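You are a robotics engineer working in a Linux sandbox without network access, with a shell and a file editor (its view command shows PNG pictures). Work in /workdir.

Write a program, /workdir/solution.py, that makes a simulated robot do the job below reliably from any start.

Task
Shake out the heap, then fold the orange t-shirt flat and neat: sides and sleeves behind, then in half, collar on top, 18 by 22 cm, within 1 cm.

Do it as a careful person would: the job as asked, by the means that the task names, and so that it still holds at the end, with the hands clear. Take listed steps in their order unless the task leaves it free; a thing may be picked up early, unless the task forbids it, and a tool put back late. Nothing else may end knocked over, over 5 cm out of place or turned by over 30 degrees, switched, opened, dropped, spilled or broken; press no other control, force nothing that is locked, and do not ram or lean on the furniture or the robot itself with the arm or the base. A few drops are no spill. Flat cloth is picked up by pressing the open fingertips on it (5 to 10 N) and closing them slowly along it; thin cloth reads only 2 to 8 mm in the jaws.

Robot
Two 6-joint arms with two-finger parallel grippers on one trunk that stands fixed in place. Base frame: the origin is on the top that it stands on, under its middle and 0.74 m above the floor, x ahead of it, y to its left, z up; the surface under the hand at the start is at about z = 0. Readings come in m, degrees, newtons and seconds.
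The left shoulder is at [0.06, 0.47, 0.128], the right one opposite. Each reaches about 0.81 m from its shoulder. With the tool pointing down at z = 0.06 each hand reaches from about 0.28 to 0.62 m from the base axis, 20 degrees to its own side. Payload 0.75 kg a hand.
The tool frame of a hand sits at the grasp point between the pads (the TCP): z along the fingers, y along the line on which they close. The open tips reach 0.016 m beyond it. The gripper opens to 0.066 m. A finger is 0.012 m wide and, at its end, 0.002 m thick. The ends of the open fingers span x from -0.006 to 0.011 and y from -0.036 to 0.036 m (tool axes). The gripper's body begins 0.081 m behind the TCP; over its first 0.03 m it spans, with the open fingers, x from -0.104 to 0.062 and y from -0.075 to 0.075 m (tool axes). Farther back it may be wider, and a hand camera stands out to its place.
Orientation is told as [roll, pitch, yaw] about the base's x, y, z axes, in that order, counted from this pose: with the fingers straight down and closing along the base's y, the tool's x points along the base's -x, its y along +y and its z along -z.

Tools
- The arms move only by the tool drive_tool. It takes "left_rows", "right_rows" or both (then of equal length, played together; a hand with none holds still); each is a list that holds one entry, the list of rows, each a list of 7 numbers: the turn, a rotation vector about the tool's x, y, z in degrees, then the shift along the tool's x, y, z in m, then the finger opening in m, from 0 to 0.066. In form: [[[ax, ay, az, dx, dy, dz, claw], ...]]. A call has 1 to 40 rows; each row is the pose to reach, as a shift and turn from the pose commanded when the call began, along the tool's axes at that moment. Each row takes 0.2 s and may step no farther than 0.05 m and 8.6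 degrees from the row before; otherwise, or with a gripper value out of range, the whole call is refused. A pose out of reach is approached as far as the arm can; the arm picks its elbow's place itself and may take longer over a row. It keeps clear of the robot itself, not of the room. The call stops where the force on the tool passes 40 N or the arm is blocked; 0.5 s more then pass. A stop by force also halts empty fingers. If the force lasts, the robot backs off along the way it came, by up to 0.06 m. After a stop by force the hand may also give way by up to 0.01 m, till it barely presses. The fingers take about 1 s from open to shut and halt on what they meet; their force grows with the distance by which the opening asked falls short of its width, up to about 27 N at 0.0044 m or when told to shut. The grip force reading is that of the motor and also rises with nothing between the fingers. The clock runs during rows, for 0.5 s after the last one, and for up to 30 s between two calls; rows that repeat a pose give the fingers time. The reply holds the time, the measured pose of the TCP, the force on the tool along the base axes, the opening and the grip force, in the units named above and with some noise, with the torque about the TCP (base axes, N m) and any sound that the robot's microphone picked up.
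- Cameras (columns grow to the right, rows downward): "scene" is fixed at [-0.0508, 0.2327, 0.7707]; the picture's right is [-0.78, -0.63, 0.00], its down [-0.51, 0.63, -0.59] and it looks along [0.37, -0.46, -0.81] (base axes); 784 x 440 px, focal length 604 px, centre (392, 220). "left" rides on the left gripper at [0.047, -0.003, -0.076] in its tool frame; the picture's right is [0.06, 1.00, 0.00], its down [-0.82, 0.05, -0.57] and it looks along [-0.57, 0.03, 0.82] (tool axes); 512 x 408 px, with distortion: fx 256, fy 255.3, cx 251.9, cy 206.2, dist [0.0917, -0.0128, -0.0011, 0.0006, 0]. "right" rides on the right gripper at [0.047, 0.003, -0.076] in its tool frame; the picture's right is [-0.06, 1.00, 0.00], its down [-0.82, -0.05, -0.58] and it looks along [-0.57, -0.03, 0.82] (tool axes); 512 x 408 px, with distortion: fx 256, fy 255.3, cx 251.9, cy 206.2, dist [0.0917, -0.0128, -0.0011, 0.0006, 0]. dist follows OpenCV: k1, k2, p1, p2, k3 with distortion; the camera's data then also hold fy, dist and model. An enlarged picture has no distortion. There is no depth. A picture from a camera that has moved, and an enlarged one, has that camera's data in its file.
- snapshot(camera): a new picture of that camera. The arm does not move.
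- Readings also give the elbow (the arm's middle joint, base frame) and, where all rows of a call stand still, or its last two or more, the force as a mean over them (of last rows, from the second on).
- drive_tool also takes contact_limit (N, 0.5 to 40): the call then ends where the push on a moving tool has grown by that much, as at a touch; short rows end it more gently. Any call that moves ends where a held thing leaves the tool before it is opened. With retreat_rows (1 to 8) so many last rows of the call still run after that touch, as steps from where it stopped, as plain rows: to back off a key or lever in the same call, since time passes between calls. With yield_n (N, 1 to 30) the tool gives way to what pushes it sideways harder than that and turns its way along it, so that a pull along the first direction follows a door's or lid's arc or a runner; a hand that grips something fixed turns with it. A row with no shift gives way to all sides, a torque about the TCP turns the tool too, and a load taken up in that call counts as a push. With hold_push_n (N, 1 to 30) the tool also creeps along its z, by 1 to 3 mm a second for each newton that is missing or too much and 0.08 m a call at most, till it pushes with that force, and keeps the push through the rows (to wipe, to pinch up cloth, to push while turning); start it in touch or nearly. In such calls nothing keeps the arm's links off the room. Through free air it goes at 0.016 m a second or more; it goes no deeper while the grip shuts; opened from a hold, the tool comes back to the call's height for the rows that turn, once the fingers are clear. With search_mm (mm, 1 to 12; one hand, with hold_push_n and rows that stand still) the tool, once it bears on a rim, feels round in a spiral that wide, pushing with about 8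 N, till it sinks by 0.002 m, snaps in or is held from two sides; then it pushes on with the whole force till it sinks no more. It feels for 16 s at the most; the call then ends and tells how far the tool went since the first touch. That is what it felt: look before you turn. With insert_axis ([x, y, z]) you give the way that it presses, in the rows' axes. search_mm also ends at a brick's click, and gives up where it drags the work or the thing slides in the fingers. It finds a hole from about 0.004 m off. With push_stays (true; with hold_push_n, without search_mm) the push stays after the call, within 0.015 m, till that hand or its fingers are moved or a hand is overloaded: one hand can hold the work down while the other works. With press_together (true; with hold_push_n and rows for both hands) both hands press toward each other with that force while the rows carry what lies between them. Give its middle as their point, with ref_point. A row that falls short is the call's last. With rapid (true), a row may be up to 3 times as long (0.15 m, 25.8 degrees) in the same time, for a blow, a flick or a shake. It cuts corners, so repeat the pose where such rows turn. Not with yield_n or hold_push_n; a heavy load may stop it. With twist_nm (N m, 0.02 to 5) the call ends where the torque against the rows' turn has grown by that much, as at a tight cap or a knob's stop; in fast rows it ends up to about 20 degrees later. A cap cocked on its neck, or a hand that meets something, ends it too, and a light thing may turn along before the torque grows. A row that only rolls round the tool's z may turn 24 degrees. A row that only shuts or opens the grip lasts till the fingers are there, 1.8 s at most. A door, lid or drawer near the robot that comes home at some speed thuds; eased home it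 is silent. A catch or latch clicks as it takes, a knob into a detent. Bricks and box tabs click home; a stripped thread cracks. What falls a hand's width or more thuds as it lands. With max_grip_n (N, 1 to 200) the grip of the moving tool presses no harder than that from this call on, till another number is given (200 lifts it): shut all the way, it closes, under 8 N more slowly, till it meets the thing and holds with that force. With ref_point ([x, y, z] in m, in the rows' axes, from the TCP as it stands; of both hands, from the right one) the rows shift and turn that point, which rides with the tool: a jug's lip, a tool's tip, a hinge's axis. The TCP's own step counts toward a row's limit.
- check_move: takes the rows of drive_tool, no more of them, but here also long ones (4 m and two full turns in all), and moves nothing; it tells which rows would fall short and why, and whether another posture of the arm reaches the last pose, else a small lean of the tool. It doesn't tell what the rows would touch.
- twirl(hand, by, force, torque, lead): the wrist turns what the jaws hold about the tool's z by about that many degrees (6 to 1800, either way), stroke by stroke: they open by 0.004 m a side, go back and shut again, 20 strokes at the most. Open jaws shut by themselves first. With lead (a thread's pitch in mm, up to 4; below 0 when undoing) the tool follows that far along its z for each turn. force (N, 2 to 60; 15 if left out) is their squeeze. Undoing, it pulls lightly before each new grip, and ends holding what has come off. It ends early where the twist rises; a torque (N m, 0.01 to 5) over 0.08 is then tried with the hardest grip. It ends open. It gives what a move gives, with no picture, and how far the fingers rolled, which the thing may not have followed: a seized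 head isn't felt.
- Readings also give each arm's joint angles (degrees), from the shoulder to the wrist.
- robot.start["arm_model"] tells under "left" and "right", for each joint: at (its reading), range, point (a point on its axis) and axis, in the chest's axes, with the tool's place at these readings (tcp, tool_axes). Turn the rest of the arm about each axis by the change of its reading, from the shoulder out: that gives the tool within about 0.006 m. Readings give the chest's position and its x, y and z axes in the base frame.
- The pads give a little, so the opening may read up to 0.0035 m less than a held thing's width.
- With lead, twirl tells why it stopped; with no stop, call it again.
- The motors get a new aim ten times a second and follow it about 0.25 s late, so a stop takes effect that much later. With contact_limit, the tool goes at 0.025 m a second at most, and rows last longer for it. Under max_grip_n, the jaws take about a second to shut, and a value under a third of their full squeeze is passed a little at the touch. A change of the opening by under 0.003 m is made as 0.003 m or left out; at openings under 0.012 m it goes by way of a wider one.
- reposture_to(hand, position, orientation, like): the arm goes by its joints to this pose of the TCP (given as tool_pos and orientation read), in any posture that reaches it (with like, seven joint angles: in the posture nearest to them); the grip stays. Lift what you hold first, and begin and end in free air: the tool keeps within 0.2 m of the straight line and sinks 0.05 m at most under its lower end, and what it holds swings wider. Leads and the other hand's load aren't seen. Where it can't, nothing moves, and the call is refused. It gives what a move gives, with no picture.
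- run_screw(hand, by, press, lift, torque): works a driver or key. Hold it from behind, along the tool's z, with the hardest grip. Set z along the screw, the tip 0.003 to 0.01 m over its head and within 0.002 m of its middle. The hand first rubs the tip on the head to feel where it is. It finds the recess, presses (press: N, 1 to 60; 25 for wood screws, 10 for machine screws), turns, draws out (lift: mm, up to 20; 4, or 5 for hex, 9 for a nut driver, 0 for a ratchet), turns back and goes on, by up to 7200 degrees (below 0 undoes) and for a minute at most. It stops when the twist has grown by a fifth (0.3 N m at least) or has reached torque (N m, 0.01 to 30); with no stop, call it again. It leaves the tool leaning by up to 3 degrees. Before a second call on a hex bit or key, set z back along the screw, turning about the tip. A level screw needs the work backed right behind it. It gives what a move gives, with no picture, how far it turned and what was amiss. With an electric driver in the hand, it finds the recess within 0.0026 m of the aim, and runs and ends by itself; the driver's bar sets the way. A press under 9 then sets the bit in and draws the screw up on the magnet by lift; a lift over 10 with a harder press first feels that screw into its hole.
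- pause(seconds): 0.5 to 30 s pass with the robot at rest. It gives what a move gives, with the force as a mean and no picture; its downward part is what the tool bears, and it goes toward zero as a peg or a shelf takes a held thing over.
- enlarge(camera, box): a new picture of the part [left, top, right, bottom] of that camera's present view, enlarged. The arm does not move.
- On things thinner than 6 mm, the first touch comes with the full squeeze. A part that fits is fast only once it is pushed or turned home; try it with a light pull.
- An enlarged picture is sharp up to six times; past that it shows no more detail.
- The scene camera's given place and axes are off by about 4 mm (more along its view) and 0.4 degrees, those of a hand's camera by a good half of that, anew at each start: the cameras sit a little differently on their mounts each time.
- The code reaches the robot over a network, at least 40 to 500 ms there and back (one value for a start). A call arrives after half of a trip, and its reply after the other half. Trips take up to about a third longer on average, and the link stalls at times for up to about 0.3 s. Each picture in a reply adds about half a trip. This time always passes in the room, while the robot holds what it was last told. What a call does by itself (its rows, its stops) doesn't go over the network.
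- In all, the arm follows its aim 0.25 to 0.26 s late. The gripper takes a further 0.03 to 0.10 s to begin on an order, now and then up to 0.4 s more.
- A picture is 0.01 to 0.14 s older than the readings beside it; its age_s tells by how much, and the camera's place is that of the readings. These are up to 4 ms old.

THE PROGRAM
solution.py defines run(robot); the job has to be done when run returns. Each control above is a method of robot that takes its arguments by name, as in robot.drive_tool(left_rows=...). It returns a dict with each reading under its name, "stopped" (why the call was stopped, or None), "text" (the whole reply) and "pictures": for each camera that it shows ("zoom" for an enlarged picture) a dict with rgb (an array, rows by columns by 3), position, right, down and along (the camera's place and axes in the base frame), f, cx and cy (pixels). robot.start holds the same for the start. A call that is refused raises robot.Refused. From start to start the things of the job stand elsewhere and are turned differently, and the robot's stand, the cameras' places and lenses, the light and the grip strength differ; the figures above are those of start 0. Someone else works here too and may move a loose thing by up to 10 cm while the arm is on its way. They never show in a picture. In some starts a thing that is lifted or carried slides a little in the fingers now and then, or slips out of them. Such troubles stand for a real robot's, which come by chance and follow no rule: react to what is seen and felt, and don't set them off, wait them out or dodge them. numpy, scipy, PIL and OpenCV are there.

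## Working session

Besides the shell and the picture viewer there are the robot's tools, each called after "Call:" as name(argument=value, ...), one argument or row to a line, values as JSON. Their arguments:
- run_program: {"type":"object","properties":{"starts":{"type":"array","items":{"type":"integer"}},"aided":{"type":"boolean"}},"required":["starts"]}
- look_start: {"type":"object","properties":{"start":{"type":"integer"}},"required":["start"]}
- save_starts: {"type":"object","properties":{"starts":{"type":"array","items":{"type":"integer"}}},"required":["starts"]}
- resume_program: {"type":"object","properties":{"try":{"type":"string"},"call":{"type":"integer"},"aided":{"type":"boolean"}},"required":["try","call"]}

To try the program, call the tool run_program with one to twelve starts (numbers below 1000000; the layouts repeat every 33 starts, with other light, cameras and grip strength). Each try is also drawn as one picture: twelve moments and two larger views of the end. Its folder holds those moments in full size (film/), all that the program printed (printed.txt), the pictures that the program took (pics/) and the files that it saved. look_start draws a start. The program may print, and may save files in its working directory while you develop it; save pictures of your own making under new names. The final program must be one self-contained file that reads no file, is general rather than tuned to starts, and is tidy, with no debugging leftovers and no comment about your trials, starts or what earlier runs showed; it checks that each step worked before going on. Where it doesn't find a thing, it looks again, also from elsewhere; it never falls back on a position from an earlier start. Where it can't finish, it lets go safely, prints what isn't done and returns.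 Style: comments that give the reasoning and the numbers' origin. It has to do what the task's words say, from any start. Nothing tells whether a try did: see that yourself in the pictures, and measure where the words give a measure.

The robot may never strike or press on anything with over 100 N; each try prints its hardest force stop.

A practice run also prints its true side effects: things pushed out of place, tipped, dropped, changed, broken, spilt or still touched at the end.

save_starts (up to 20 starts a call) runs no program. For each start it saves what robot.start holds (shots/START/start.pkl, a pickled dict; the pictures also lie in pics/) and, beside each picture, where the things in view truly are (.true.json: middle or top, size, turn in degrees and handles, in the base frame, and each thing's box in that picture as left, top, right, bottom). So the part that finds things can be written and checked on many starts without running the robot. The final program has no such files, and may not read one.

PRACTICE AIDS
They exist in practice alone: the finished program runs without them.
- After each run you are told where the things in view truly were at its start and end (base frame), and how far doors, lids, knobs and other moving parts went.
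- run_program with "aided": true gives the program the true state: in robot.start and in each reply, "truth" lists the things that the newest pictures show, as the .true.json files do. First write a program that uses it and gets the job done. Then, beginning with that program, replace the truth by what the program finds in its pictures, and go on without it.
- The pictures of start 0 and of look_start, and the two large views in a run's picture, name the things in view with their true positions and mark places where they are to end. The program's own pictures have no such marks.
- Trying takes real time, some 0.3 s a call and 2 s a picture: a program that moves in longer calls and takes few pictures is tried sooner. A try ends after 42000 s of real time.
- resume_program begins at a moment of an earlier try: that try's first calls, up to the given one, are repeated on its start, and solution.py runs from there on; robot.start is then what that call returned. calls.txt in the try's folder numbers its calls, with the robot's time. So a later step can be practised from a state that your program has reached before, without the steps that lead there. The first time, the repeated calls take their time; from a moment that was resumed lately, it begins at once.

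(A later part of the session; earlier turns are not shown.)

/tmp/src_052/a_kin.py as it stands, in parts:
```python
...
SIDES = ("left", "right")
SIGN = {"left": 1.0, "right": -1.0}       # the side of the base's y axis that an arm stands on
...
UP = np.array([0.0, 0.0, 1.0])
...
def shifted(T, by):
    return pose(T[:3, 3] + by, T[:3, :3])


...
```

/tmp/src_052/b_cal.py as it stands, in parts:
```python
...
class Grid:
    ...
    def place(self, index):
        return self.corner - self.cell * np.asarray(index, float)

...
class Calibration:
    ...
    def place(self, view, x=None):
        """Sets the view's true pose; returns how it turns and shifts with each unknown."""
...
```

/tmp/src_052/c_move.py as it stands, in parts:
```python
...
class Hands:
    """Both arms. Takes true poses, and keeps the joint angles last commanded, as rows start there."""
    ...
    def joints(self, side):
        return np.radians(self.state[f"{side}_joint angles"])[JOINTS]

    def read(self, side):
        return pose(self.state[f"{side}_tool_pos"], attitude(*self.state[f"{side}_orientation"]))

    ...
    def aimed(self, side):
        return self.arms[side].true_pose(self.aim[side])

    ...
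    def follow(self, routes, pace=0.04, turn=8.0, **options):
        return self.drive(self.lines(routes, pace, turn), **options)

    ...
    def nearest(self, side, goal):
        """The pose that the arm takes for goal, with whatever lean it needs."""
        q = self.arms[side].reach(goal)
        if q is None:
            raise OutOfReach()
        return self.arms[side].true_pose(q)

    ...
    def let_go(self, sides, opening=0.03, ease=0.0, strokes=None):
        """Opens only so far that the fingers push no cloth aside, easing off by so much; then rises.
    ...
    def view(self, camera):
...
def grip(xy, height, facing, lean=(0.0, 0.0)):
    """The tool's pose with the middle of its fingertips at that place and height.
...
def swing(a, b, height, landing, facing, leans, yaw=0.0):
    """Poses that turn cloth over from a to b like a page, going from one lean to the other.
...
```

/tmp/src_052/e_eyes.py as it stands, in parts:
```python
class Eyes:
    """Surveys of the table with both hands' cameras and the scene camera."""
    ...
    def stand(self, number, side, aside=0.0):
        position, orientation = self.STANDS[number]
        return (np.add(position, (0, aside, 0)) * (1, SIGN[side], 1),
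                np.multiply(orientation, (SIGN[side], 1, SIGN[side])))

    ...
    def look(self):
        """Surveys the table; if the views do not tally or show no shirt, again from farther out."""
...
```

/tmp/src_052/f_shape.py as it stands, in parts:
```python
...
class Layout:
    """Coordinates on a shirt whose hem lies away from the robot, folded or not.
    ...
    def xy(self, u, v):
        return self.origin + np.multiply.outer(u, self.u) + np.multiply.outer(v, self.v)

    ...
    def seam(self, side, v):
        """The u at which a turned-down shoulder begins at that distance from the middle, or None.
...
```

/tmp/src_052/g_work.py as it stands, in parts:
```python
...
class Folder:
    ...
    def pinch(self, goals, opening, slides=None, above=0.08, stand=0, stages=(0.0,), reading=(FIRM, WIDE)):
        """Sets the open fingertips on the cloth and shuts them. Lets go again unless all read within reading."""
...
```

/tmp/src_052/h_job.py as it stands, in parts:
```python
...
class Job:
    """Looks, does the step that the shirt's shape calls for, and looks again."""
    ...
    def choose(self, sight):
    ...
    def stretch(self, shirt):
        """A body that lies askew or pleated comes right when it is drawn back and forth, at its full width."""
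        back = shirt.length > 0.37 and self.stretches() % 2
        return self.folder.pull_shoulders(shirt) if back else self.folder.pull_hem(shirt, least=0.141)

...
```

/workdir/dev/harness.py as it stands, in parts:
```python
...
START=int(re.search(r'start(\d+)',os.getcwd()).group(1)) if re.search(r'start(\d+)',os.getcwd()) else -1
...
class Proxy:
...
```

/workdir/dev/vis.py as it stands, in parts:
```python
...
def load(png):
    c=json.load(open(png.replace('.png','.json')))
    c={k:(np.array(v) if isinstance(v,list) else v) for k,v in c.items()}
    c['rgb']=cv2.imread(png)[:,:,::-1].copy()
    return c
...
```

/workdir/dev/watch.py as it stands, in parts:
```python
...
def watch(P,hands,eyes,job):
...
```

View /tmp/m.png

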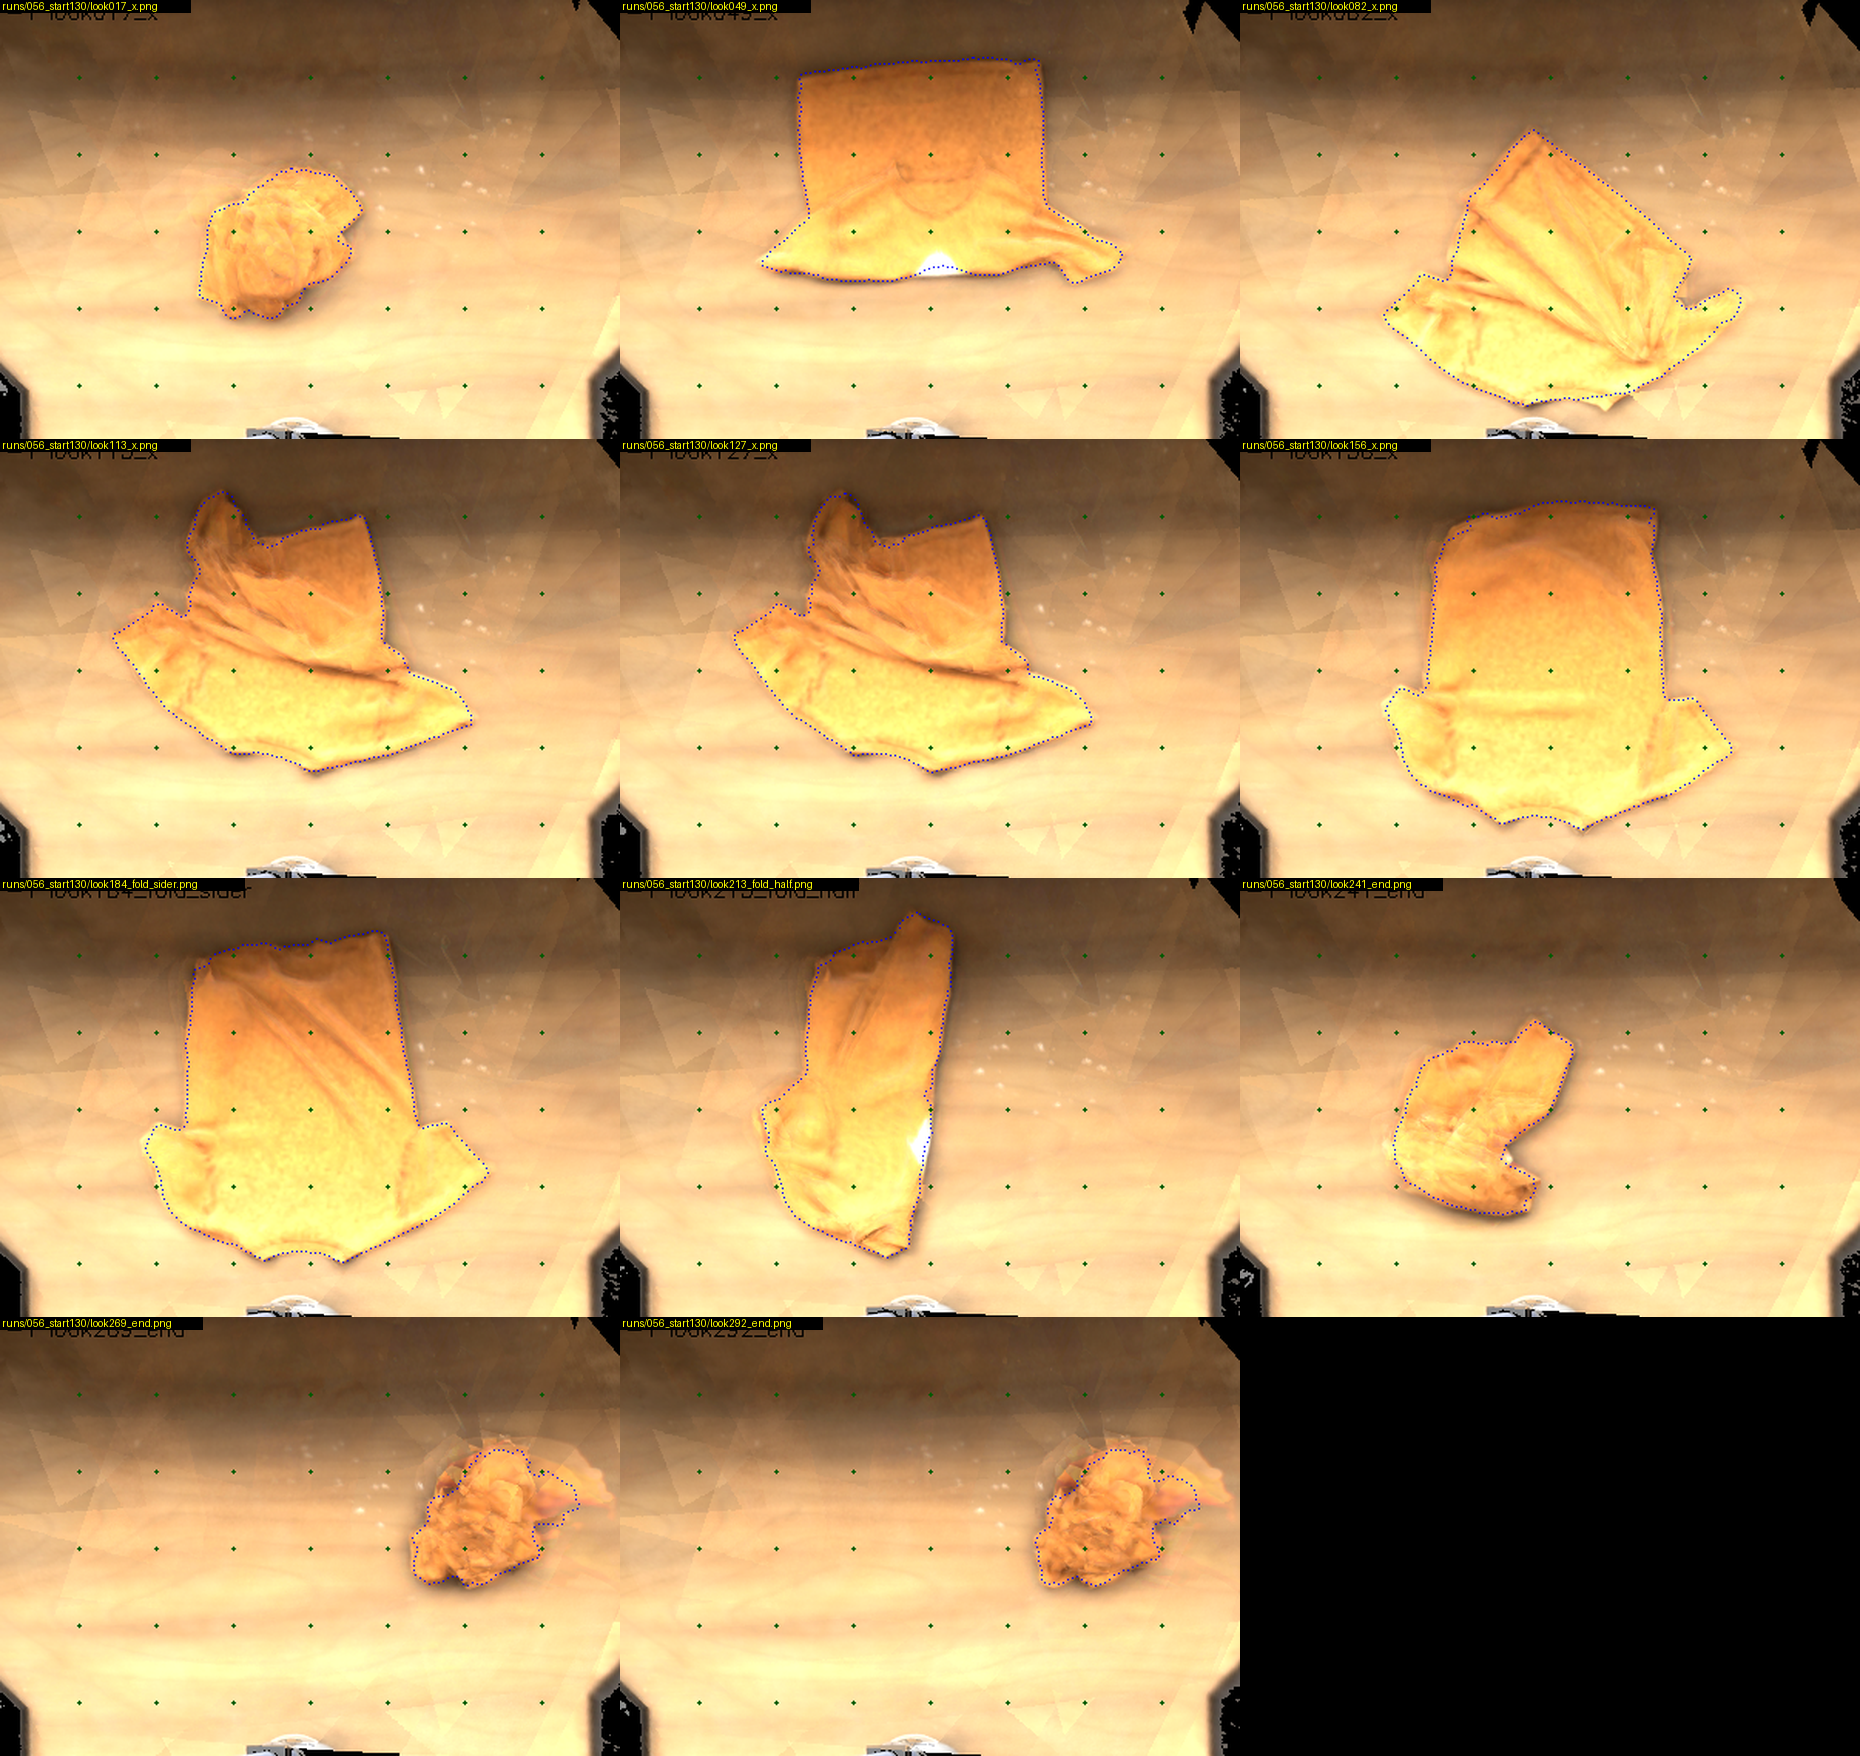

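```bash
cd /workdir; python3 dev/rebuild.py 056 128 129 131 >/dev/null 2>&1; cat dev/wid2.py; echo ------; cat dev/both.py; echo ------; cat dev/mk.sh; echo -----; cat dev/lib.py; echo ----; cat dev/x17.py; ls dev src
```

```text
import sys,re,glob,numpy as np
np.set_printoptions(linewidth=220,suppress=True,precision=2)
rows=[]
for run in sys.argv[1:]:
    R=[]
    for d in sorted(glob.glob(f'runs/{run}_start*')):
        txt=open(d+'/log.txt').read(); S=[]
        for m in re.finditer(r'^STEP (\w+) half (\S+) len (\S+) .*size \[(.*?)\].*\nEDGES \[(.*?)\] \[(.*?)\] top \[(.*?)\]',txt,re.M):
            S.append(dict(tag=m[1],half=float(m[2]),len=float(m[3]),size=np.array(m[4].split(),float)*1000,l=np.array(m[5].split(),float),r=np.array(m[6].split(),float),top=np.array(m[7].split(),float)))
        T=[s['tag'] for s in S]
        if 'fold_half' not in T or 'end' not in T: continue
        i=T.index('fold_sider'); a=S[i-1]; b=[s for s in S if s['tag']=='fold_sider'][-1]; j=max(k for k in range(len(T)) if T[k]=='fold_half'); c=S[j]; f=S[j+1]; e=S[-1]
        w0=(a['l']+a['r'])[1:5].mean(); w1=(b['l']+b['r'])[1:5].mean(); t1=b['l'][7:10].mean()+b['r'][1:5].mean(); W=c['l']+c['r']
        R.append([int(d.split('start')[1]),w0,w1,t1,W[0:2].mean(),W[2:4].mean(),W[4:6].mean(),W[6:8].mean(),W[8:10].mean(),f['size'][0],e['size'][0],c['len']*1000,c['top'].mean(),f['size'][1],e['size'][1]])
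    R=np.array(R); print(run,'start w0 w1 top1 | strip hem..top (5) | Wf W | len top Lf L'); print(R.round().astype(int),R.mean(0),R.std(0,ddof=1),sep='\n'); rows.append(R-R.mean(0))
R=np.vstack(rows); print(np.corrcoef(R[:,1:].T)[[3,4,5,6,7,9,13]]); print(R.std(0))
for y,xs in ((10,[4,5,6,7,8]),(10,[6]),(10,[7]),(10,[6,7]),(5,[2]),(7,[2,3]),(14,[12]),(14,[13])):
    c,res,*_=np.linalg.lstsq(R[:,xs],R[:,y],rcond=None); print(y,xs,c,np.sqrt(res/len(R)))
------
import sys; sys.path.insert(0,'/workdir/dev')
from lib import *
np.set_printoptions(precision=1)
us=np.array([0.03,0.10,0.17,0.24,0.31,0.37]); A=[]
def edges(S,F,side):
    G=copy.copy(F); G.points=MAP.xy[S.mask]; G.cells=G.uv(G.points)
    return np.array([G.edge(side,u+np.linspace(-0.015,0.015,7)).mean() for u in us])*1000
import copy
for run in sys.argv[1:]:
    for d in sorted(glob.glob(f'runs/{run}_start*')):
        fs=sorted(glob.glob(d+'/look*.pkl')); T=[f.split('_',2)[2][:-4] for f in fs]
        if 'fold_half' not in T: continue
        i=T.index('fold_sider'); j=T.index('fold_half'); S0,S1,S1b,S2=(sight_of(fs[k]) for k in (i-1,i,j-1,j))
        F=Layout(S0); F.square(); c=(0.173 if run!='053' else 0.1715)/2
        first=edges(S1,F,'left')-c*1000; slide1=(edges(S1,F,'right')-edges(S0,F,'right'))[:3].mean()
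        F=Layout(S1b); F.align('left',c+0.0025); l0=edges(S1b,F,'left'); l1=edges(S2,F,'left'); r1=edges(S2,F,'right')-c*1000
        row=np.r_[first,slide1,l1-l0,r1,(l1+r1)[1:4].mean()+c*1000]; A.append(row)
        print(d[5:].replace('start','').ljust(8),first.round().astype(int),'%3.0f'%slide1,'| moved',(l1-l0).round().astype(int),'second',r1.round().astype(int),'W %.0f'%row[-1])
A=np.array(A); print(A.mean(0),A.std(0),sep='\n'); np.set_printoptions(precision=2); print(np.corrcoef(A.T)[-1])
------
#!/bin/bash
# usage: mk.sh experiment.py  -> solution.py = src + harness + experiment
cd /workdir; (echo "import os; os.environ['OPENBLAS_NUM_THREADS']='1'"; cat src/*.py dev/harness.py dev/watch.py "$@") > solution.py; python3 -c "import solution"
-----
import glob, sys, pickle, time
sys.path.insert(0,'/workdir/dev')
for _f in sorted(glob.glob('/workdir/src/*.py')): exec(compile(open(_f).read(),_f,'exec'))
from vis import grid as tile
np.set_printoptions(precision=3,suppress=True,linewidth=190)
def mkview(d):
    h=d['cam']
    if h=='scene': return View(h,d['pic'])
    v=View(h,d['pic'],np.radians(d['read'][h+'_joint angles'])[JOINTS]); v.mask_fingers(pose(d['read'][h+'_tool_pos'],attitude(*d['read'][h+'_orientation']))); return v
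def u8(a): return np.clip(a,0,255).astype(np.uint8)
def cm(v,lo,hi): return cv2.applyColorMap(u8((np.nan_to_num(v,nan=lo)-lo)/(hi-lo)*255),cv2.COLORMAP_TURBO)[:,:,::-1].copy()
exec(open('/workdir/dev/harness.py').read())
def sight_of(f):
    import os
    c='/tmp/sights/'+f.replace('/','_'); os.makedirs('/tmp/sights',exist_ok=True)
    if not os.path.exists(c): pickle.dump(Sight(load_look(f)[0]).__dict__,open(c,'wb'))
    s=Sight.__new__(Sight); s.__dict__=pickle.load(open(c,'rb')); return s
def load_snap(f):
    import os
    d=pickle.load(open(f,'rb')); d['views']=load_look(f)[0]
    st=pickle.load(open(sorted(glob.glob(os.path.dirname(f)+'/state/*.pkl'))[0],'rb'))['start']
    c=Calibration({s:Arm(st,s) for s in SIDES}); c.mean=d['mean']
    for v in d['views']: c.place(v)
    return d
----
def run(robot):
    q=__import__('json').load(open('/workdir/dev/queue.json'))
    P,hands,eyes=setup(robot,resume=(q['run'],q['call'])); hands.unsure=set(); job=Job(hands,eyes); watch(P,hands,eyes,job); snaps(P,hands,eyes,job)
    V.update(q.get('V',{})); log(V)
    job.shakes=1; f=job.folder; job.made=[f.spread_sleeves,f.pull_shoulders,f.pull_hem]
    report(job.do())
dev:
ba0.py
ba1.py
ba2.py
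base0.py
both.py
brief.sh
cls.py
corner.py
crease.py
crease2.py
downview.py
dry.py
edges.py
final_051.py
final_052.py
flap.py
flaps.py
gripview.py
halfan.py
halfgrip.py
hall.py
harness.py
height.py
hemview.py
hview.py
kin.py
legs.py
lib.py
lreg.py
midshift.py
midview.py
mk.sh
mont.py
movedtest.py
offs.py
opens.py
openview.py
queue.json
rebuild.py
rects.py
reg.py
results.txt
scores.py
seamview.py
segall.py
segcmp.py
sizes.py
snaps.py
snapview.py
split.py
split2.py
steps.py
strips.py
tops.py
views.py
vis.py
watch.py
white.py
white2.py
wid.py
wid2.py
x1.py
x10.py
x11.py
x12.py
x13.py
x14.py
x15.py
x16.py
x17.py
x18.py
x19.py
x2.py
x3.py
x4.py
x5.py
x6.py
x7.py
x8.py
x9.py
zoom.py

src:
a_kin.py
b_cal.py
c_move.py
d_see.py
e_eyes.py
f_shape.py
g_work.py
h_job.py
```

```bash
cd /workdir; cat dev/harness.py dev/watch.py dev/snaps.py; python3 dev/wid2.py 050 051 053 056 2>&1 | head -70
```

```text
# development only: logging proxy, state for resuming, pictures
import os, re, time, pickle, warnings, traceback
warnings.simplefilter('ignore')
np.set_printoptions(precision=3,suppress=True,linewidth=220)
START=int(re.search(r'start(\d+)',os.getcwd()).group(1)) if re.search(r'start(\d+)',os.getcwd()) else -1
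def log(*a):
    with open('log.txt','a') as f: print(*a,file=f)
class Proxy:
    def __init__(s,robot):
        s._r=robot; s.start=robot.start; s.Refused=robot.Refused; s.n=0; s.hands=None; s.eyes=None; s.truth=robot.start.get('truth'); s.T0=time.time(); s.arm_start=robot.start
    def __getattr__(s,name):
        f=getattr(s._r,name)
        def call(**kw):
            t0=time.time(); r=f(**kw); s.n+=1
            if r.get('truth'): s.truth=r['truth']
            if 'left_tool_pos' in r:
                h=s.hands; opts={k:v for k,v in kw.items() if not k.endswith('_rows')}
                n=max([len(v[0]) for k,v in kw.items() if k.endswith('_rows')]+[0])
                log(f"#{s.n} {name} rows={n} {opts if name=='drive_tool' else ''} t={r['time']} real={time.time()-t0:.0f}/{time.time()-s.T0:.0f} stopped={r['stopped']}", *[l[:150] for l in r['text'].split('\n') if 'reach' in l or 'sound' in l][:2])
                if h is not None:
                    old=h.state; h.state=r
                    for side in SIDES:
                        if name!='drive_tool' or side+'_rows' in kw:
                            log(f"    {side[0]} tips {tips(h.where(side))*1000} off {((tips(h.where(side))-tips(h.aimed(side)))*1000).round(1)} F {r[side+'_force']} w {r[side+'_width']} {r[side+'_finger_force']} lag {np.degrees(h.aim[side]-h.joints(side)).round(1)}")
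                    h.state=old
                    with open('moves.pkl','ab') as g: pickle.dump((s.n,kw,{k:v for k,v in r.items() if k!='pictures'},dict(h.aim)),g)
                    if s.eyes is not None:
                        os.makedirs('state',exist_ok=True); c=s.eyes.calibration
                        pickle.dump(dict(start={k:v for k,v in s.arm_start.items() if k!='pictures'},state={k:v for k,v in r.items() if k!='pictures'},aim=h.aim,opening=h.opening,mean=c.mean,information=c.information,calibrated=s.eyes.calibrated),open(f'state/{s.n}.pkl','wb'))
            return r
        return call
def setup(robot,resume=None):
    P=Proxy(robot)
    if resume:
        st=pickle.load(open(f'/workdir/runs/{resume[0]}/state/{resume[1]}.pkl','rb')); P.start=P.arm_start=st['start']; P.n=resume[1]
    hands=Hands(P); eyes=Eyes(hands); P.hands=hands; P.eyes=eyes
    if resume:
        hands.state,hands.aim,hands.opening=st['state'],st['aim'],st['opening']
        c=eyes.calibration; c.mean,c.information,eyes.calibrated=st['mean'],st['information'],st['calibrated']
        for side,arm in hands.arms.items(): arm.offset=c.mean[c.FIRST[side]:c.FIRST[side]+6].copy()
    return P,hands,eyes
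def fused(views,grid=None,height=None):
    grid=grid or MAP
    st=np.array([np.where(u[...,None],r*(150/np.median(v.rgb[::4,::4,1])),np.nan) for v in views for r,u in [v.on_table(grid,CLOTH if height is None else height)]])
    st[np.broadcast_to((redness(st)<0.12)[...,None]&(st[...,1:2]<150),st.shape)]=np.nan
    return np.clip(np.nan_to_num(np.nanmedian(st,0))*0.9,0,255).astype(np.uint8)
def keep(P,eyes,sight,tag,marks=()):
    name=f'look{P.n:03d}_{tag}'
    pickle.dump(dict(views=[dict(v.__dict__,rgb=cv2.imencode('.png',v.rgb)[1],clear=cv2.imencode('.png',v.clear)[1]) for v in eyes.views],truth=P.truth),open(name+'.pkl','wb'))
    im=fused(eyes.views).copy()
    c,_=cv2.findContours(sight.mask.astype(np.uint8),cv2.RETR_EXTERNAL,cv2.CHAIN_APPROX_NONE)
    for k in c: im[k[::3,0,1],k[::3,0,0]]=(0,0,255)
    for x in (0.1,0.2,0.3,0.4,0.5):
        for y in (-0.3,-0.2,-0.1,0,0.1,0.2,0.3):
            r,cc=MAP.index((x,y)).round().astype(int); im[r,cc-1:cc+2]=im[r-1:r+2,cc]=(0,90,0)
    for m in marks: cv2.circle(im,tuple(MAP.index(m[:2]).round().astype(int)[::-1].tolist()),3,(0,255,0),1)
    if P.truth:
        t=P.truth[0]
        for m in list(t['own_corners'])+[t['neck']]: cv2.circle(im,tuple(MAP.index(m[:2]).round().astype(int)[::-1].tolist()),2,(255,0,255),-1)
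        log('   truth',{k:t[k] for k in t if k not in('name','box')})
    cv2.putText(im,f"{START} {name} {'open' if P.truth and P.truth[0].get('lies_open') else ''}",(3,12),0,0.45,(0,0,0))
    cv2.imwrite(name+'.png',im[:,:,::-1]); log(f'   {name} area {sight.area:.4f} offsets',*[np.degrees(a.offset).round(1) for a in eyes.hands.arms.values()])
def load_look(path):
    d=pickle.load(open(path,'rb')); vs=[]
    for e in d['views']:
        v=View.__new__(View); v.__dict__=dict(e,rgb=cv2.imdecode(e['rgb'],-1),clear=cv2.imdecode(e['clear'],-1)); vs.append(v)
    return vs,d['truth']

def spy(obj,name,tag):
    f=getattr(obj,name)
    def g(*a,**k):
        r=f(*a,**k); log(tag,min(r.values())>FIRM if isinstance(r,dict) else r,[obj.state[s+'_width'] for s in SIDES] if hasattr(obj,'state') else ''); return r
    setattr(obj,name,g)
def watch(P,hands,eyes,job):
    spy(hands,'shut','PINCH'); spy(eyes,'moved','MOVED'); spy(job.folder,'carry','CARRY')
    f=job.choose
    def choose(sight):
        step='fail'
        try:
            step=f(sight); return step
        finally:
            tag='fail' if step=='fail' else 'end' if step is None else step[0].__name__+(step[2][0] if len(step)>2 and isinstance(step[2],str) else '')
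            keep(P,eyes,sight,tag)
            try:
                F=Layout(sight); us=np.arange(0.02,0.42,0.04)
                log('STEP',tag,f'half {F.half:.3f} len {F.length:.3f} crooked {F.crooked:.3f} at',F.origin,f'turn {np.degrees(np.arcsin(F.u[1])):.1f} over',*[round(F.overhang(s),3) for s in SIDES],'size',F.size(),'white',int(sight.white.sum()),'rect',np.array(sorted(cv2.minAreaRect(F.points.astype(np.float32))[1])))
                log('EDGES',*[(F.edge(s,us)*1000).round().astype(int) for s in SIDES],'top',(F.top(np.linspace(0.07,-0.07,5))*1000).round().astype(int),'hem',(F.hem(np.linspace(0.07,-0.07,5))*1000).round().astype(int))
            except Exception: log(traceback.format_exc())
    job.choose=choose

def snaps(P,hands,eyes,job):
    now=dict(step=None,L=None)
    def snap(tag,cams=('left',)):
        if now['step'] is None: return
        vs=[hands.view(c) for c in cams]; t=P.truth[0]; uv=lambda p:(now['L'].uv(np.array(p)[...,:2])*1000).round().astype(int).tolist()
        log('SNAP',now['step'],tag,'hands',uv([tips(hands.where(s)) for s in SIDES]),'own',uv(t['own_corners']),'neck',uv(t['neck']),'corners',uv(t['corners']),'z',t['top_z'],'w',[hands.state[s+'_width'] for s in SIDES])
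    choose=job.choose
    def ch(sight):
        step=choose(sight); name=step and step[0].__name__
        if now['step']: snap('end',())
        now['step']=name+(step[2][0] if name=='fold_side' else '') if name in('fold_side','fold_half') else None
        if now['step']: now['L']=step[1]
        return step
    job.choose=ch
    shut,let_go=hands.shut,hands.let_go
    def sh(slides):
        snap('down',()); r=shut(slides); snap('shut'); return r
    def lg(*a,**k):
        if k.get('strokes'): snap('held')
        let_go(*a,**k)
    hands.shut,hands.let_go=sh,lg
050 start w0 w1 top1 | strip hem..top (5) | Wf W | len top Lf L
[[100 314 232 230 176 174 174 170 172 182 183 439 427 223 226]
 [101 310 230 224 167 168 167 163 164 179 177 441 422 222 227]
 [102 314 240 240 182 182 183 180 178 187 188 433 421 214 224]
 [103 312 238 233 169 177 176 174 168 184 184 426 416 227 231]
 [104 316 247 246 174 174 171 170 174 183 185 435 425 216 224]
 [106 313 238 242 166 174 172 169 173 182 182 433 419 220 227]
 [ 94 315 240 228 175 179 180 176 173 182 184 427 414 215 221]
 [ 95 314 240 235 170 176 175 173 176 186 186 435 421 216 216]
 [ 96 316 241 242 175 172 172 170 164 182 182 429 418 224 225]
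 [ 97 318 243 235 176 177 174 171 172 180 182 428 419 219 223]
 [ 99 314 252 236 173 176 177 172 159 182 180 423 402 228 236]]
[ 99.73 314.27 240.09 235.52 172.82 175.45 174.59 171.64 170.32 182.64 183.   431.73 418.56 220.36 225.45]
[3.9  1.95 5.91 6.71 4.68 3.64 4.43 4.28 5.78 2.34 2.97 5.62 6.64 4.84 5.16]
051 start w0 w1 top1 | strip hem..top (5) | Wf W | len top Lf L
[[107 315 248 248 177 182 182 180 173 188 188 432 422 220 222]
 [108 314 244 243 172 171 173 170 171 179 180 440 428 225 227]
 [109 312 238 234 167 176 173 174 169 185 184 428 414 218 220]
 [111 312 240 238 180 182 180 175 175 189 190 434 418 211 212]
 [112 316 247 241 177 178 175 168 169 185 185 425 417 214 215]
 [113 313 238 236 179 180 176 171 170 187 187 437 422 221 222]
 [114 316 249 242 174 183 182 178 174 186 185 438 425 225 225]
 [115 314 239 240 174 172 172 168 173 182 184 431 421 218 221]
 [116 313 239 238 166 170 170 168 165 176 176 436 425 223 225]
 [117 314 242 242 168 168 167 167 168 173 174 428 417 220 221]
 [ 32 314 239 239 185 182 180 176 179 188 187 433 418 224 225]]
[104.91 313.95 242.05 239.96 174.5  176.68 175.45 172.14 171.41 183.45 183.64 432.91 420.58 219.91 221.36]
[24.4   1.26  4.22  3.81  5.92  5.54  5.05  4.53  3.83  5.32  5.01  4.68  4.36  4.48  4.5 ]
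053 start w0 w1 top1 | strip hem..top (5) | Wf W | len top Lf L
[[118 314 246 245 161 161 160 156 157 168 168 431 416 224 226]
 [119 314 252 246 167 171 170 167 166 179 180 440 427 216 224]
 [120 317 243 237 179 178 175 174 175 185 185 441 428 221 218]
 [121 314 246 242 167 179 178 174 172 178 180 429 411 223 222]
 [122 316 249 241 173 181 180 172 169 183 185 436 424 226 231]
 [123 314 238 236 172 171 171 166 170 182 180 435 422 216 222]
 [124 318 241 231 171 174 168 166 170 176 177 435 421 217 218]
 [125 316 246 244 168 171 172 171 177 178 179 436 421 213 217]
 [126 314 247 247 166 167 169 166 172 175 176 431 421 227 224]
 [127 317 240 231 171 165 165 166 164 175 178 432 413 213 215]]
[122.5  315.1  244.7  239.99 169.5  171.8  170.8  167.75 169.25 177.9  178.8  434.6  420.54 219.6  221.7 ]
[3.03 1.59 4.22 5.97 4.86 6.43 5.94 5.37 5.78 4.86 4.83 3.92 5.61 5.25 4.83]
056 start w0 w1 top1 | strip hem..top (5) | Wf W | len top Lf L
[[128 318 245 242 179 178 174 169 168 183 182 441 431 215 216]
 [129 315 243 246 178 180 178 170 167 183 183 420 407 225 225]
 [130 290 277 298 152 176 178 208 164 180 141 412 396 239 195]
 [131 312 240 240 175 176 175 173 172 183 181 430 419 217 219]]
[129.5  308.56 251.31 256.31 171.   177.38 176.12 180.25 167.62 182.25 171.75 425.75 413.1  224.   213.75]
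[ 1.29 12.92 17.06 27.73 13.12  2.06  2.29 18.91  3.5   1.5  20.52 12.55 15.14 10.89 13.05]
[[ 0.72 -0.43 -0.56  1.    0.57  0.42 -0.22  0.48  0.61  0.84  0.37  0.39 -0.48  0.26]
 [ 0.18  0.12 -0.04  0.57  1.    0.92  0.47  0.56  0.84  0.53  0.03  0.04 -0.07  0.02]
 [-0.03  0.28  0.14  0.42  0.92  1.    0.64  0.53  0.77  0.36 -0.08 -0.08  0.09 -0.01]
 [-0.67  0.68  0.69 -0.22  0.47  0.64  1.    0.26  0.37 -0.39 -0.38 -0.4   0.37 -0.54]
 [ 0.24 -0.17 -0.07  0.48  0.56  0.53  0.26  1.    0.58  0.49  0.29  0.37 -0.39 -0.21]
 [ 0.82 -0.58 -0.69  0.84  0.53  0.36 -0.39  0.49  0.62  1.    0.45  0.49 -0.58  0.41]
 [ 0.48 -0.34 -0.43  0.26  0.02 -0.01 -0.54 -0.21 -0.07  0.41  0.21  0.21  0.22  1.  ]]
[13.12  4.01  6.58  9.46  6.01  4.78  4.67  6.91  4.77  3.93  7.09  5.64  6.67  5.37  5.75]
10 [4, 5, 6, 7, 8] [ 0.3   0.51  0.44 -0.76  0.32] [2.3]
10 [6] [0.54] [6.62]
10 [7] [-0.4] [6.52]
10 [6, 7] [ 1.55 -1.07] [3.38]
5 [2] [0.09] [4.75]
7 [2, 3] [0.35 0.29] [4.86]
14 [12] [0.18] [5.62]
14 [13] [0.23] [5.61]
```

```bash
cd /workdir; cat dev/split2.py; grep -h SNAP runs/050_start102/log.txt | cut -c1-260; python3 - <<'E'
import json,glob
print(open(glob.glob('/workdir/shots/130/pics/*scene.true.json')[0]).read()[:1500])
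E
```

```text
import sys,os,re; os.environ['OPENBLAS_NUM_THREADS']='1'; sys.path.insert(0,'/workdir/dev')
from lib import *
from crease import calls
cv2.setNumThreads(1)
print('hand u down l r | shut | held | z held | w | true hem shift l r | true neck u look held end | seen hem after (v=.07,0,-.07) | seen crease after | size')
for d in sorted(glob.glob(f'runs/{sys.argv[1]}_start*')):
    looks=sorted(glob.glob(d+'/look*.pkl')); f,g=looks[-2:]
    if 'fold_half' not in f or 'end' not in g: continue
    L=Layout(sight_of(f)); N=Layout(sight_of(g)); size=N.size()*1000; N.set_axes(L.origin,L.u)
    C=calls(open(d+'/log.txt').read()); n0,n1=(int(re.search(r'look(\d+)',x)[1]) for x in (f,g)); c=[x for x in C if n0<x['n']<n1]
    i=max(j for j,x in enumerate(c) if x['grip']); j=next((j for j in range(i,len(c)) if c[j]['left'][3]>0.012),None)
    T=[pickle.load(open(x,'rb'))['truth'][0] for x in (f,g)]; uv=lambda p:L.uv(np.array(p)[...,:2])*1000
    H=lambda x:[uv(x[s][0])[0] for s in SIDES]; F=lambda a:' '.join('%4.0f'%x for x in np.ravel(a)); vs=np.array([0.06,0.03,0,-0.03,-0.06])
    print(d[-2:],F(H(c[i-1])),F(H(c[i])),F(H(c[j-1])),F([c[j-1][s][0][2]*1000 for s in SIDES]),' '.join('%.1f'%(c[i][s][3]*1000) for s in SIDES),F((uv(T[1]['own_corners'])-uv(T[0]['own_corners']))[:2,0]),F([uv(t['neck'])[0] for t in T]),F(L.hem(vs[::2])*1000),F(N.hem(vs[::2])*1000),F(N.top(vs)*1000),F(size),sep=' | ')
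SNAP fold_sidel down hands [[13, 143], [323, 226]] own [[-1, 141], [0, -158], [330, -232], [317, 236]] neck [415, 1] corners [[334, -236], [0, -158], [1, 153], [315, 249]] z 0.023 w [0.036, 0.0357]
SNAP fold_sidel shut hands [[8, 129], [310, 215]] own [[-4, 131], [0, -156], [330, -231], [314, 227]] neck [412, 4] corners [[334, -236], [0, -156], [-9, 127], [316, 237]] z 0.023 w [0.0031, 0.0027]
SNAP fold_sidel held hands [[13, 55], [307, -24]] own [[1, 56], [0, -156], [330, -231], [290, -32]] neck [413, 2] corners [[334, -236], [0, -156], [-3, 83], [414, 79]] z 0.044 w [0.0031, 0.0027]
SNAP fold_sidel end hands [[109, 169], [112, -170]] own [[-2, 26], [0, -156], [330, -231], [309, -61]] neck [413, 2] corners [[334, -236], [0, -156], [-3, 83], [414, 80]] z 0.029 w [0.0656, 0.066]
SNAP fold_sider down hands [[339, -217], [16, -145]] own [[1, 29], [1, -153], [334, -229], [311, -57]] neck [415, 7] corners [[337, -234], [1, -153], [-1, 86], [416, 85]] z 0.029 w [0.0362, 0.0348]
SNAP fold_sider shut hands [[327, -208], [15, -127]] own [[1, 29], [3, -129], [329, -219], [311, -59]] neck [415, 4] corners [[327, -229], [3, -130], [-1, 86], [416, 83]] z 0.029 w [0.0027, 0.0024]
SNAP fold_sider held hands [[324, 14], [18, -57]] own [[1, 29], [7, -58], [308, 10], [306, -49]] neck [415, 5] corners [[402, -82], [3, -96], [-6, 82], [416, 83]] z 0.049 w [0.0027, 0.0024]
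SNAP fold_sider end hands [[111, 172], [115, -167]] own [[1, 29], [5, -49], [310, 26], [306, -52]] neck [415, 5] corners [[397, -90], [4, -98], [-6, 82], [416, 83]] z 0.039 w [0.066, 0.0658]
SNAP fold_half down hands [[409, 66], [399, -73]] own [[2, 33], [5, -45], [313, 25], [306, -53]] neck [417, 2] corners [[393, -93], [2, -94], [-4, 86], [421, 70]] z 0.039 w [0.0423, 0.0418]
SNAP fold_half shut hands [[394, 67], [380, -73]] own [[4, 35], [7, -43], [316, 26], [307, -54]] neck [404, 1] corners [[381, -93], [3, -93], [-1, 88], [394, 83]] z 0.039 w [0.0026, 0.0039]
SNAP fold_half held hands [[70, 73], [80, -72]] own [[-4, 35], [-1, -43], [109, 7], [131, -51]] neck [82, 4] corners [[208, -85], [-5, -94], [-10, 88], [208, 93]] z 0.052 w [0.0026, 0.0037]
SNAP fold_half end hands [[114, 174], [112, -165]] own [[-4, 35], [-2, -42], [109, 7], [133, -51]] neck [42, 6] corners [[209, -85], [-5, -94], [-10, 88], [209, 93]] z 0.044 w [0.066, 0.066]
{"time_s": 0.0, "things": [{"name": "orange t-shirt", "centre": [0.287, 0.042, 0.032], "corners": [[0.33, -0.078, 0.008], [0.385, -0.007, 0.002], [0.221, 0.145, 0.004], [0.189, 0.098, 0.004]], "top_z": 0.111, "own_corners": [[0.208, 0.041, 0.001], [0.281, 0.046, 0.001], [0.332, -0.059, 0.001], [0.236, 0.122, 0.001]], "lies_open": 0.21, "neck": [0.37, 0.015, 0.005], "box": [351, 240, 514, 363]}]}
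```

```bash
cd /workdir; cat > dev/strokean.py <<'E'
import re,glob,json,numpy as np
np.set_printoptions(linewidth=220,suppress=True,precision=2)
for step,k,hh,ch,hc,cc in (('fold_sidel',1,0,1,0,3),('fold_sider',-1,1,0,1,2)):
    print(step,'start | edge0 hem,cuff | hand down, shut, held (hem) | corner-hand held | corner end-held | cuff hand down shut held | cuff corner held, end-held | w | crease seen at u=.02 .10 .18 .26 .34')
    R=[]
    for d in sorted(glob.glob('runs/050_start*')):
        txt=open(d+'/log.txt').read(); S={}
        for m in re.finditer(r'^SNAP %s (\w+) hands (.*?) own (.*?) neck (.*?) corners (.*?) z (\S+) w (.*)$'%step,txt,re.M):
            S[m[1]]=dict(h=np.array(json.loads(m[2])),o=np.array(json.loads(m[3])),c=np.array(json.loads(m[5])),z=float(m[6]),w=json.loads(m[7]),at=m.end())
        if 'held' not in S or 'end' not in S: continue
        m=re.compile(r'^EDGES \[(.*?)\] \[(.*?)\]',re.M).search(txt,S['end']['at']); W=np.array(m[1].split(),float)+np.array(m[2].split(),float)
        h=lambda t,i:k*S[t]['h'][i][1]; o=lambda t,i:k*S[t]['o'][i][1]
        r=[int(d.split('start')[1]),o('down',hc),h('down',hh),h('shut',hh),h('held',hh),o('held',hc),o('end',hc)-o('held',hc),o('down',cc),h('shut',ch),h('held',ch),o('held',cc),o('end',cc)-o('held',cc),S['held']['z']*1000,S['end']['z']*1000,*[S['held']['w'][i]*1e4 for i in (hh,ch)],*W[[0,2,4,6,8] if k<0 else [0,1,2,3,4]]]
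        R.append(r)
    R=np.array(R); print(R.round().astype(int)); print(R.mean(0).round(1)); print(R.std(0).round(1)); C=np.corrcoef(R.T); print(C[-5:,1:-5])
E
python3 dev/strokean.py
```

```text
fold_sidel start | edge0 hem,cuff | hand down, shut, held (hem) | corner-hand held | corner end-held | cuff hand down shut held | cuff corner held, end-held | w | crease seen at u=.02 .10 .18 .26 .34
[[100 169 146 134  53  60 -38 234 209 -15 -11 -13  41  29  39  27 176 175 174 175 176]
 [101 152 144 129  56  53 -35 230 210 -18 -27 -29  50  28  30  24 167 167 167 169 167]
 [102 141 143 129  55  56 -30 236 215 -24 -32 -29  44  29  31  27 181 183 181 183 183]
 [103 163 146 131  52  48 -17 232 209 -16 -23 -19  44  32  32  25 165 173 177 177 177]
 [104 163 149 134  49  51 -24 227 205 -11 -28  -5  42  33  29  26 172 175 175 174 171]
 [106 147 144 130  55  58 -50 236 217 -23 -32 -11  47  37  29  27 160 171 173 175 173]
 [ 94 157 151 139  46  52 -24 237 212 -18 -32   1  45  40  38  38 173 177 179 179 181]
 [ 95 159 137 124  61  70 -25 236 207 -13 -17 -26  46  35  42  35 169 171 177 175 175]
 [ 96 148 144 131  56  50  -9 230 215 -22 -29 -12  45  40  22  27 177 173 173 171 171]
 [ 97 149 151 139  46  41 -25 238 216 -22 -34  -2  40  30  34  20 174 177 177 177 173]
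 [ 99 158 141 125  57  63 -20 241 216 -22 -22   1  42  35  31  20 173 169 175 175 175]]
[ 99.7 155.1 145.1 131.4  53.3  54.7 -27.  234.3 211.9 -18.5 -26.1 -13.1  44.2  33.5  32.5  26.9 171.5 173.7 175.3 175.5 174.7]
[ 3.7  8.   4.   4.7  4.5  7.5 10.5  3.9  3.9  4.2  6.9 10.9  2.8  4.1  5.3  5.2  5.7  4.2  3.5  3.6  4.4]
[[-0.14  0.12  0.2  -0.14 -0.09  0.42  0.09  0.11 -0.18  0.    0.07 -0.51 -0.13 -0.01 -0.02]
 [-0.27  0.42  0.49 -0.48 -0.32  0.07  0.11  0.12 -0.18 -0.33  0.04 -0.48 -0.13  0.12  0.19]
 [-0.08  0.13  0.2  -0.29 -0.01  0.26  0.44  0.09 -0.08 -0.15  0.16 -0.5   0.13  0.37  0.33]
 [-0.2   0.18  0.22 -0.32 -0.03 -0.04  0.51  0.22 -0.25 -0.23  0.05 -0.4  -0.08  0.35  0.22]
 [-0.06  0.05  0.12 -0.17  0.15  0.05  0.5   0.15 -0.18 -0.02  0.02 -0.29  0.08  0.42  0.42]]
fold_sider start | edge0 hem,cuff | hand down, shut, held (hem) | corner-hand held | corner end-held | cuff hand down shut held | cuff corner held, end-held | w | crease seen at u=.02 .10 .18 .26 .34
[[100 139 130 118  67  71 -22 230 208 -15 -18 -14  56  46  31  27 180 178 180   0   0]
 [101 147 135 123  61  65 -22 228 204 -11  -8 -10  58  43  24  24 169 177 173   0   0]
 [102 153 145 127  57  58  -9 229 208 -14 -10 -16  49  39  24  27 185 185 185   0   0]
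 [103 147 136 121  62  67 -38 239 214 -21 -16 -13  52  40  32  29 169 183 183   0   0]
 [104 161 154 140  44  44 -22 230 206 -17 -13  -4  54  43  26  22 178 184 174   0   0]
 [106 144 136 123  61  69 -31 220 208 -17 -24  -4  54  57  27  28 164 185 175   0   0]
 [ 94 154 150 135  50  51 -14 226 204 -12  -9 -25  52  52  26  26 173 183 185   0   0]
 [ 95 142 144 128  54  47 -15 230 210 -18 -31   8  55  44  29  27 183 185 181   0   0]
 [ 96 162 147 131  52  58 -21 234 206 -12 -11  -2  54  42  25  22 181 180 178   0   0]
 [ 97 168 147 135  50  65 -24 222 206 -14 -18 -16  55  37  27  24 175 179 175   0   0]
 [ 99 161 161 146  36  33 -21 240 216 -24 -34   0  52  49  27  27 175 175 175 173 171]]
[ 99.7 152.5 144.1 129.7  54.   57.1 -21.7 229.8 208.2 -15.9 -17.5  -8.7  53.7  44.7  27.1  25.7 175.6 181.3 178.5  15.7  15.5]
[ 3.7  9.1  8.8  8.2  8.5 11.5  7.5  5.9  3.7  3.8  8.4  8.9  2.3  5.7  2.5  2.3  6.2  3.4  4.3 49.7 49.2]
[[ 0.15  0.27  0.17 -0.18 -0.33  0.72  0.23 -0.03  0.12  0.01  0.17 -0.24 -0.49 -0.11 -0.25]
 [-0.25 -0.11 -0.22  0.21  0.08  0.08 -0.33 -0.15  0.05  0.13  0.02 -0.4   0.09  0.03  0.21]
 [-0.29 -0.12 -0.28  0.27  0.07  0.33  0.16  0.1   0.07  0.21 -0.43 -0.62 -0.09  0.25  0.49]
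 [ 0.3   0.61  0.63 -0.67 -0.66  0.03  0.55  0.67 -0.67 -0.62  0.31 -0.24  0.24 -0.01  0.18]
 [ 0.3   0.61  0.63 -0.67 -0.66  0.03  0.55  0.67 -0.67 -0.62  0.31 -0.24  0.24 -0.01  0.18]]
```

```bash
cd /workdir; cp -r src /tmp/src_056; cat >> dev/harness.py <<'E'

def setup2(robot,start,call):
    """resume a tidy run: no saved state, so calibrate anew"""
    st=pickle.load(open(f'/workdir/shots/{start}/start.pkl','rb')); P=Proxy(robot); P.start=P.arm_start=st; P.n=call
    hands=Hands(P); eyes=Eyes(hands); P.hands=hands; P.eyes=eyes
    if 'left_joint angles' in robot.start: hands.state=robot.start; hands.aim={s:hands.joints(s) for s in SIDES}
    for side in SIDES: hands.place(side,*eyes.stand(0,side))
    return P,hands,eyes
def keep_views(P,eyes,views,tag):
    pickle.dump(dict(views=[dict(v.__dict__,rgb=cv2.imencode('.png',v.rgb)[1],clear=cv2.imencode('.png',v.clear)[1]) for v in views],truth=P.truth),open(f'mid{P.n:03d}_{tag}.pkl','wb'))
E
cat > dev/x20.py <<'E'
def run(robot):
    P,hands,eyes=setup2(robot,START,27); job=Job(hands,eyes); watch(P,hands,eyes,job); job.shakes=1; f=job.folder
    def mid(tag):
        vs=[hands.view(c) for c in SIDES+('scene',)]
        for v in vs: eyes.calibration.place(v)
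        keep_views(P,eyes,vs,tag)
    def opening(shirt,seams,bad):
        goals,paths={},{}
        for side,u in seams.items():
            k,inward=SIGN[side],-SIGN[side]*shirt.v
            a,b=shirt.xy(u+0.022,k*0.105),shirt.xy(0.395,k*0.11)
            goals[side]=grip(a,-0.002 if side==bad else 0.0053,inward,20*inward-(0 if side==bad else 7)*shirt.u)
            paths[side]=[hands.nearest(side,T) for T in swing(a,b,0.07,0.018,inward,[20*inward]*2)]
        if not f.pinch(goals,0.046,None,stages=(0.006,0.0),reading=(0.001,0.01)): return
        starts={side:shifted(hands.aimed(side),0.02*UP) for side in SIDES}
        hands.follow({s:[(T,0.0) for T in p[:2]] for s,p in paths.items()},0.028); mid(f'{bad}_2')
        hands.follow({s:[(T,0.0) for T in p[2:3]] for s,p in paths.items()},0.028); mid(f'{bad}_3')
        if bad:
            hands.follow({s:[(T,0.0) for T in p[:2][::-1]+[starts[s]]] for s,p in paths.items()},0.028)
        else:
            hands.follow({s:[(T,0.0) for T in p[3:]] for s,p in paths.items()},0.028)
        hands.let_go(SIDES)
    S=eyes.look(); job.choose(S); L=Layout(S)
    opening(L,{s:L.seam(s,0.105) for s in SIDES},'right')
    S=eyes.look(); job.choose(S); L=Layout(S); job.stretch(L)
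    S=eyes.look(); job.choose(S); L=Layout(S)
    opening(L,{s:L.seam(s,0.105) for s in SIDES},None)
    job.choose(eyes.look())
E
bash dev/mk.sh dev/x20.py
```

```text
(no output)
```

Call:
resume_program(
  try="056_start130",
  call=27,
  aided=true,
)

```text
start 130: the program crashed; ended at 153 s after 73 calls; force stops 0; side effects: none; picture: runs/057_start130/film.png
truly, at the start (base frame, m): orange t-shirt middle [0.287, 0.042, 0.032], its own corners (two of the hem, then the upper outer ends) [[0.208, 0.041, 0.001], [0.281, 0.046, 0.001], [0.332, -0.059, 0.001], [0.236, 0.122, 0.001]], the middle of its top edge [0.37, 0.015, 0.005], 21% lying open
truly, at the end (base frame, m): orange t-shirt middle [0.369, -0.012, 0.008], its own corners (two of the hem, then the upper outer ends) [[0.544, 0.124, 0.013], [0.526, -0.109, 0.002], [0.287, -0.241, 0.009], [0.356, 0.2, 0.012]], the middle of its top edge [0.404, -0.035, 0.021], 52% lying open
Traceback (most recent call last):
  File "solution.py", line 1527, in run
    opening(L,{s:L.seam(s,0.105) for s in SIDES},None)
    ~~~~~~~^^^^^^^^^^^^^^^^^^^^^^^^^^^^^^^^^^^^^^^^^^^
  File "solution.py", line 1511, in opening
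    a,b=shirt.xy(u+0.022,k*0.105),shirt.xy(0.395,k*0.11)
                 ~^~~~~~
TypeError: unsupported operand type(s) for +: 'NoneType' and 'float'
```

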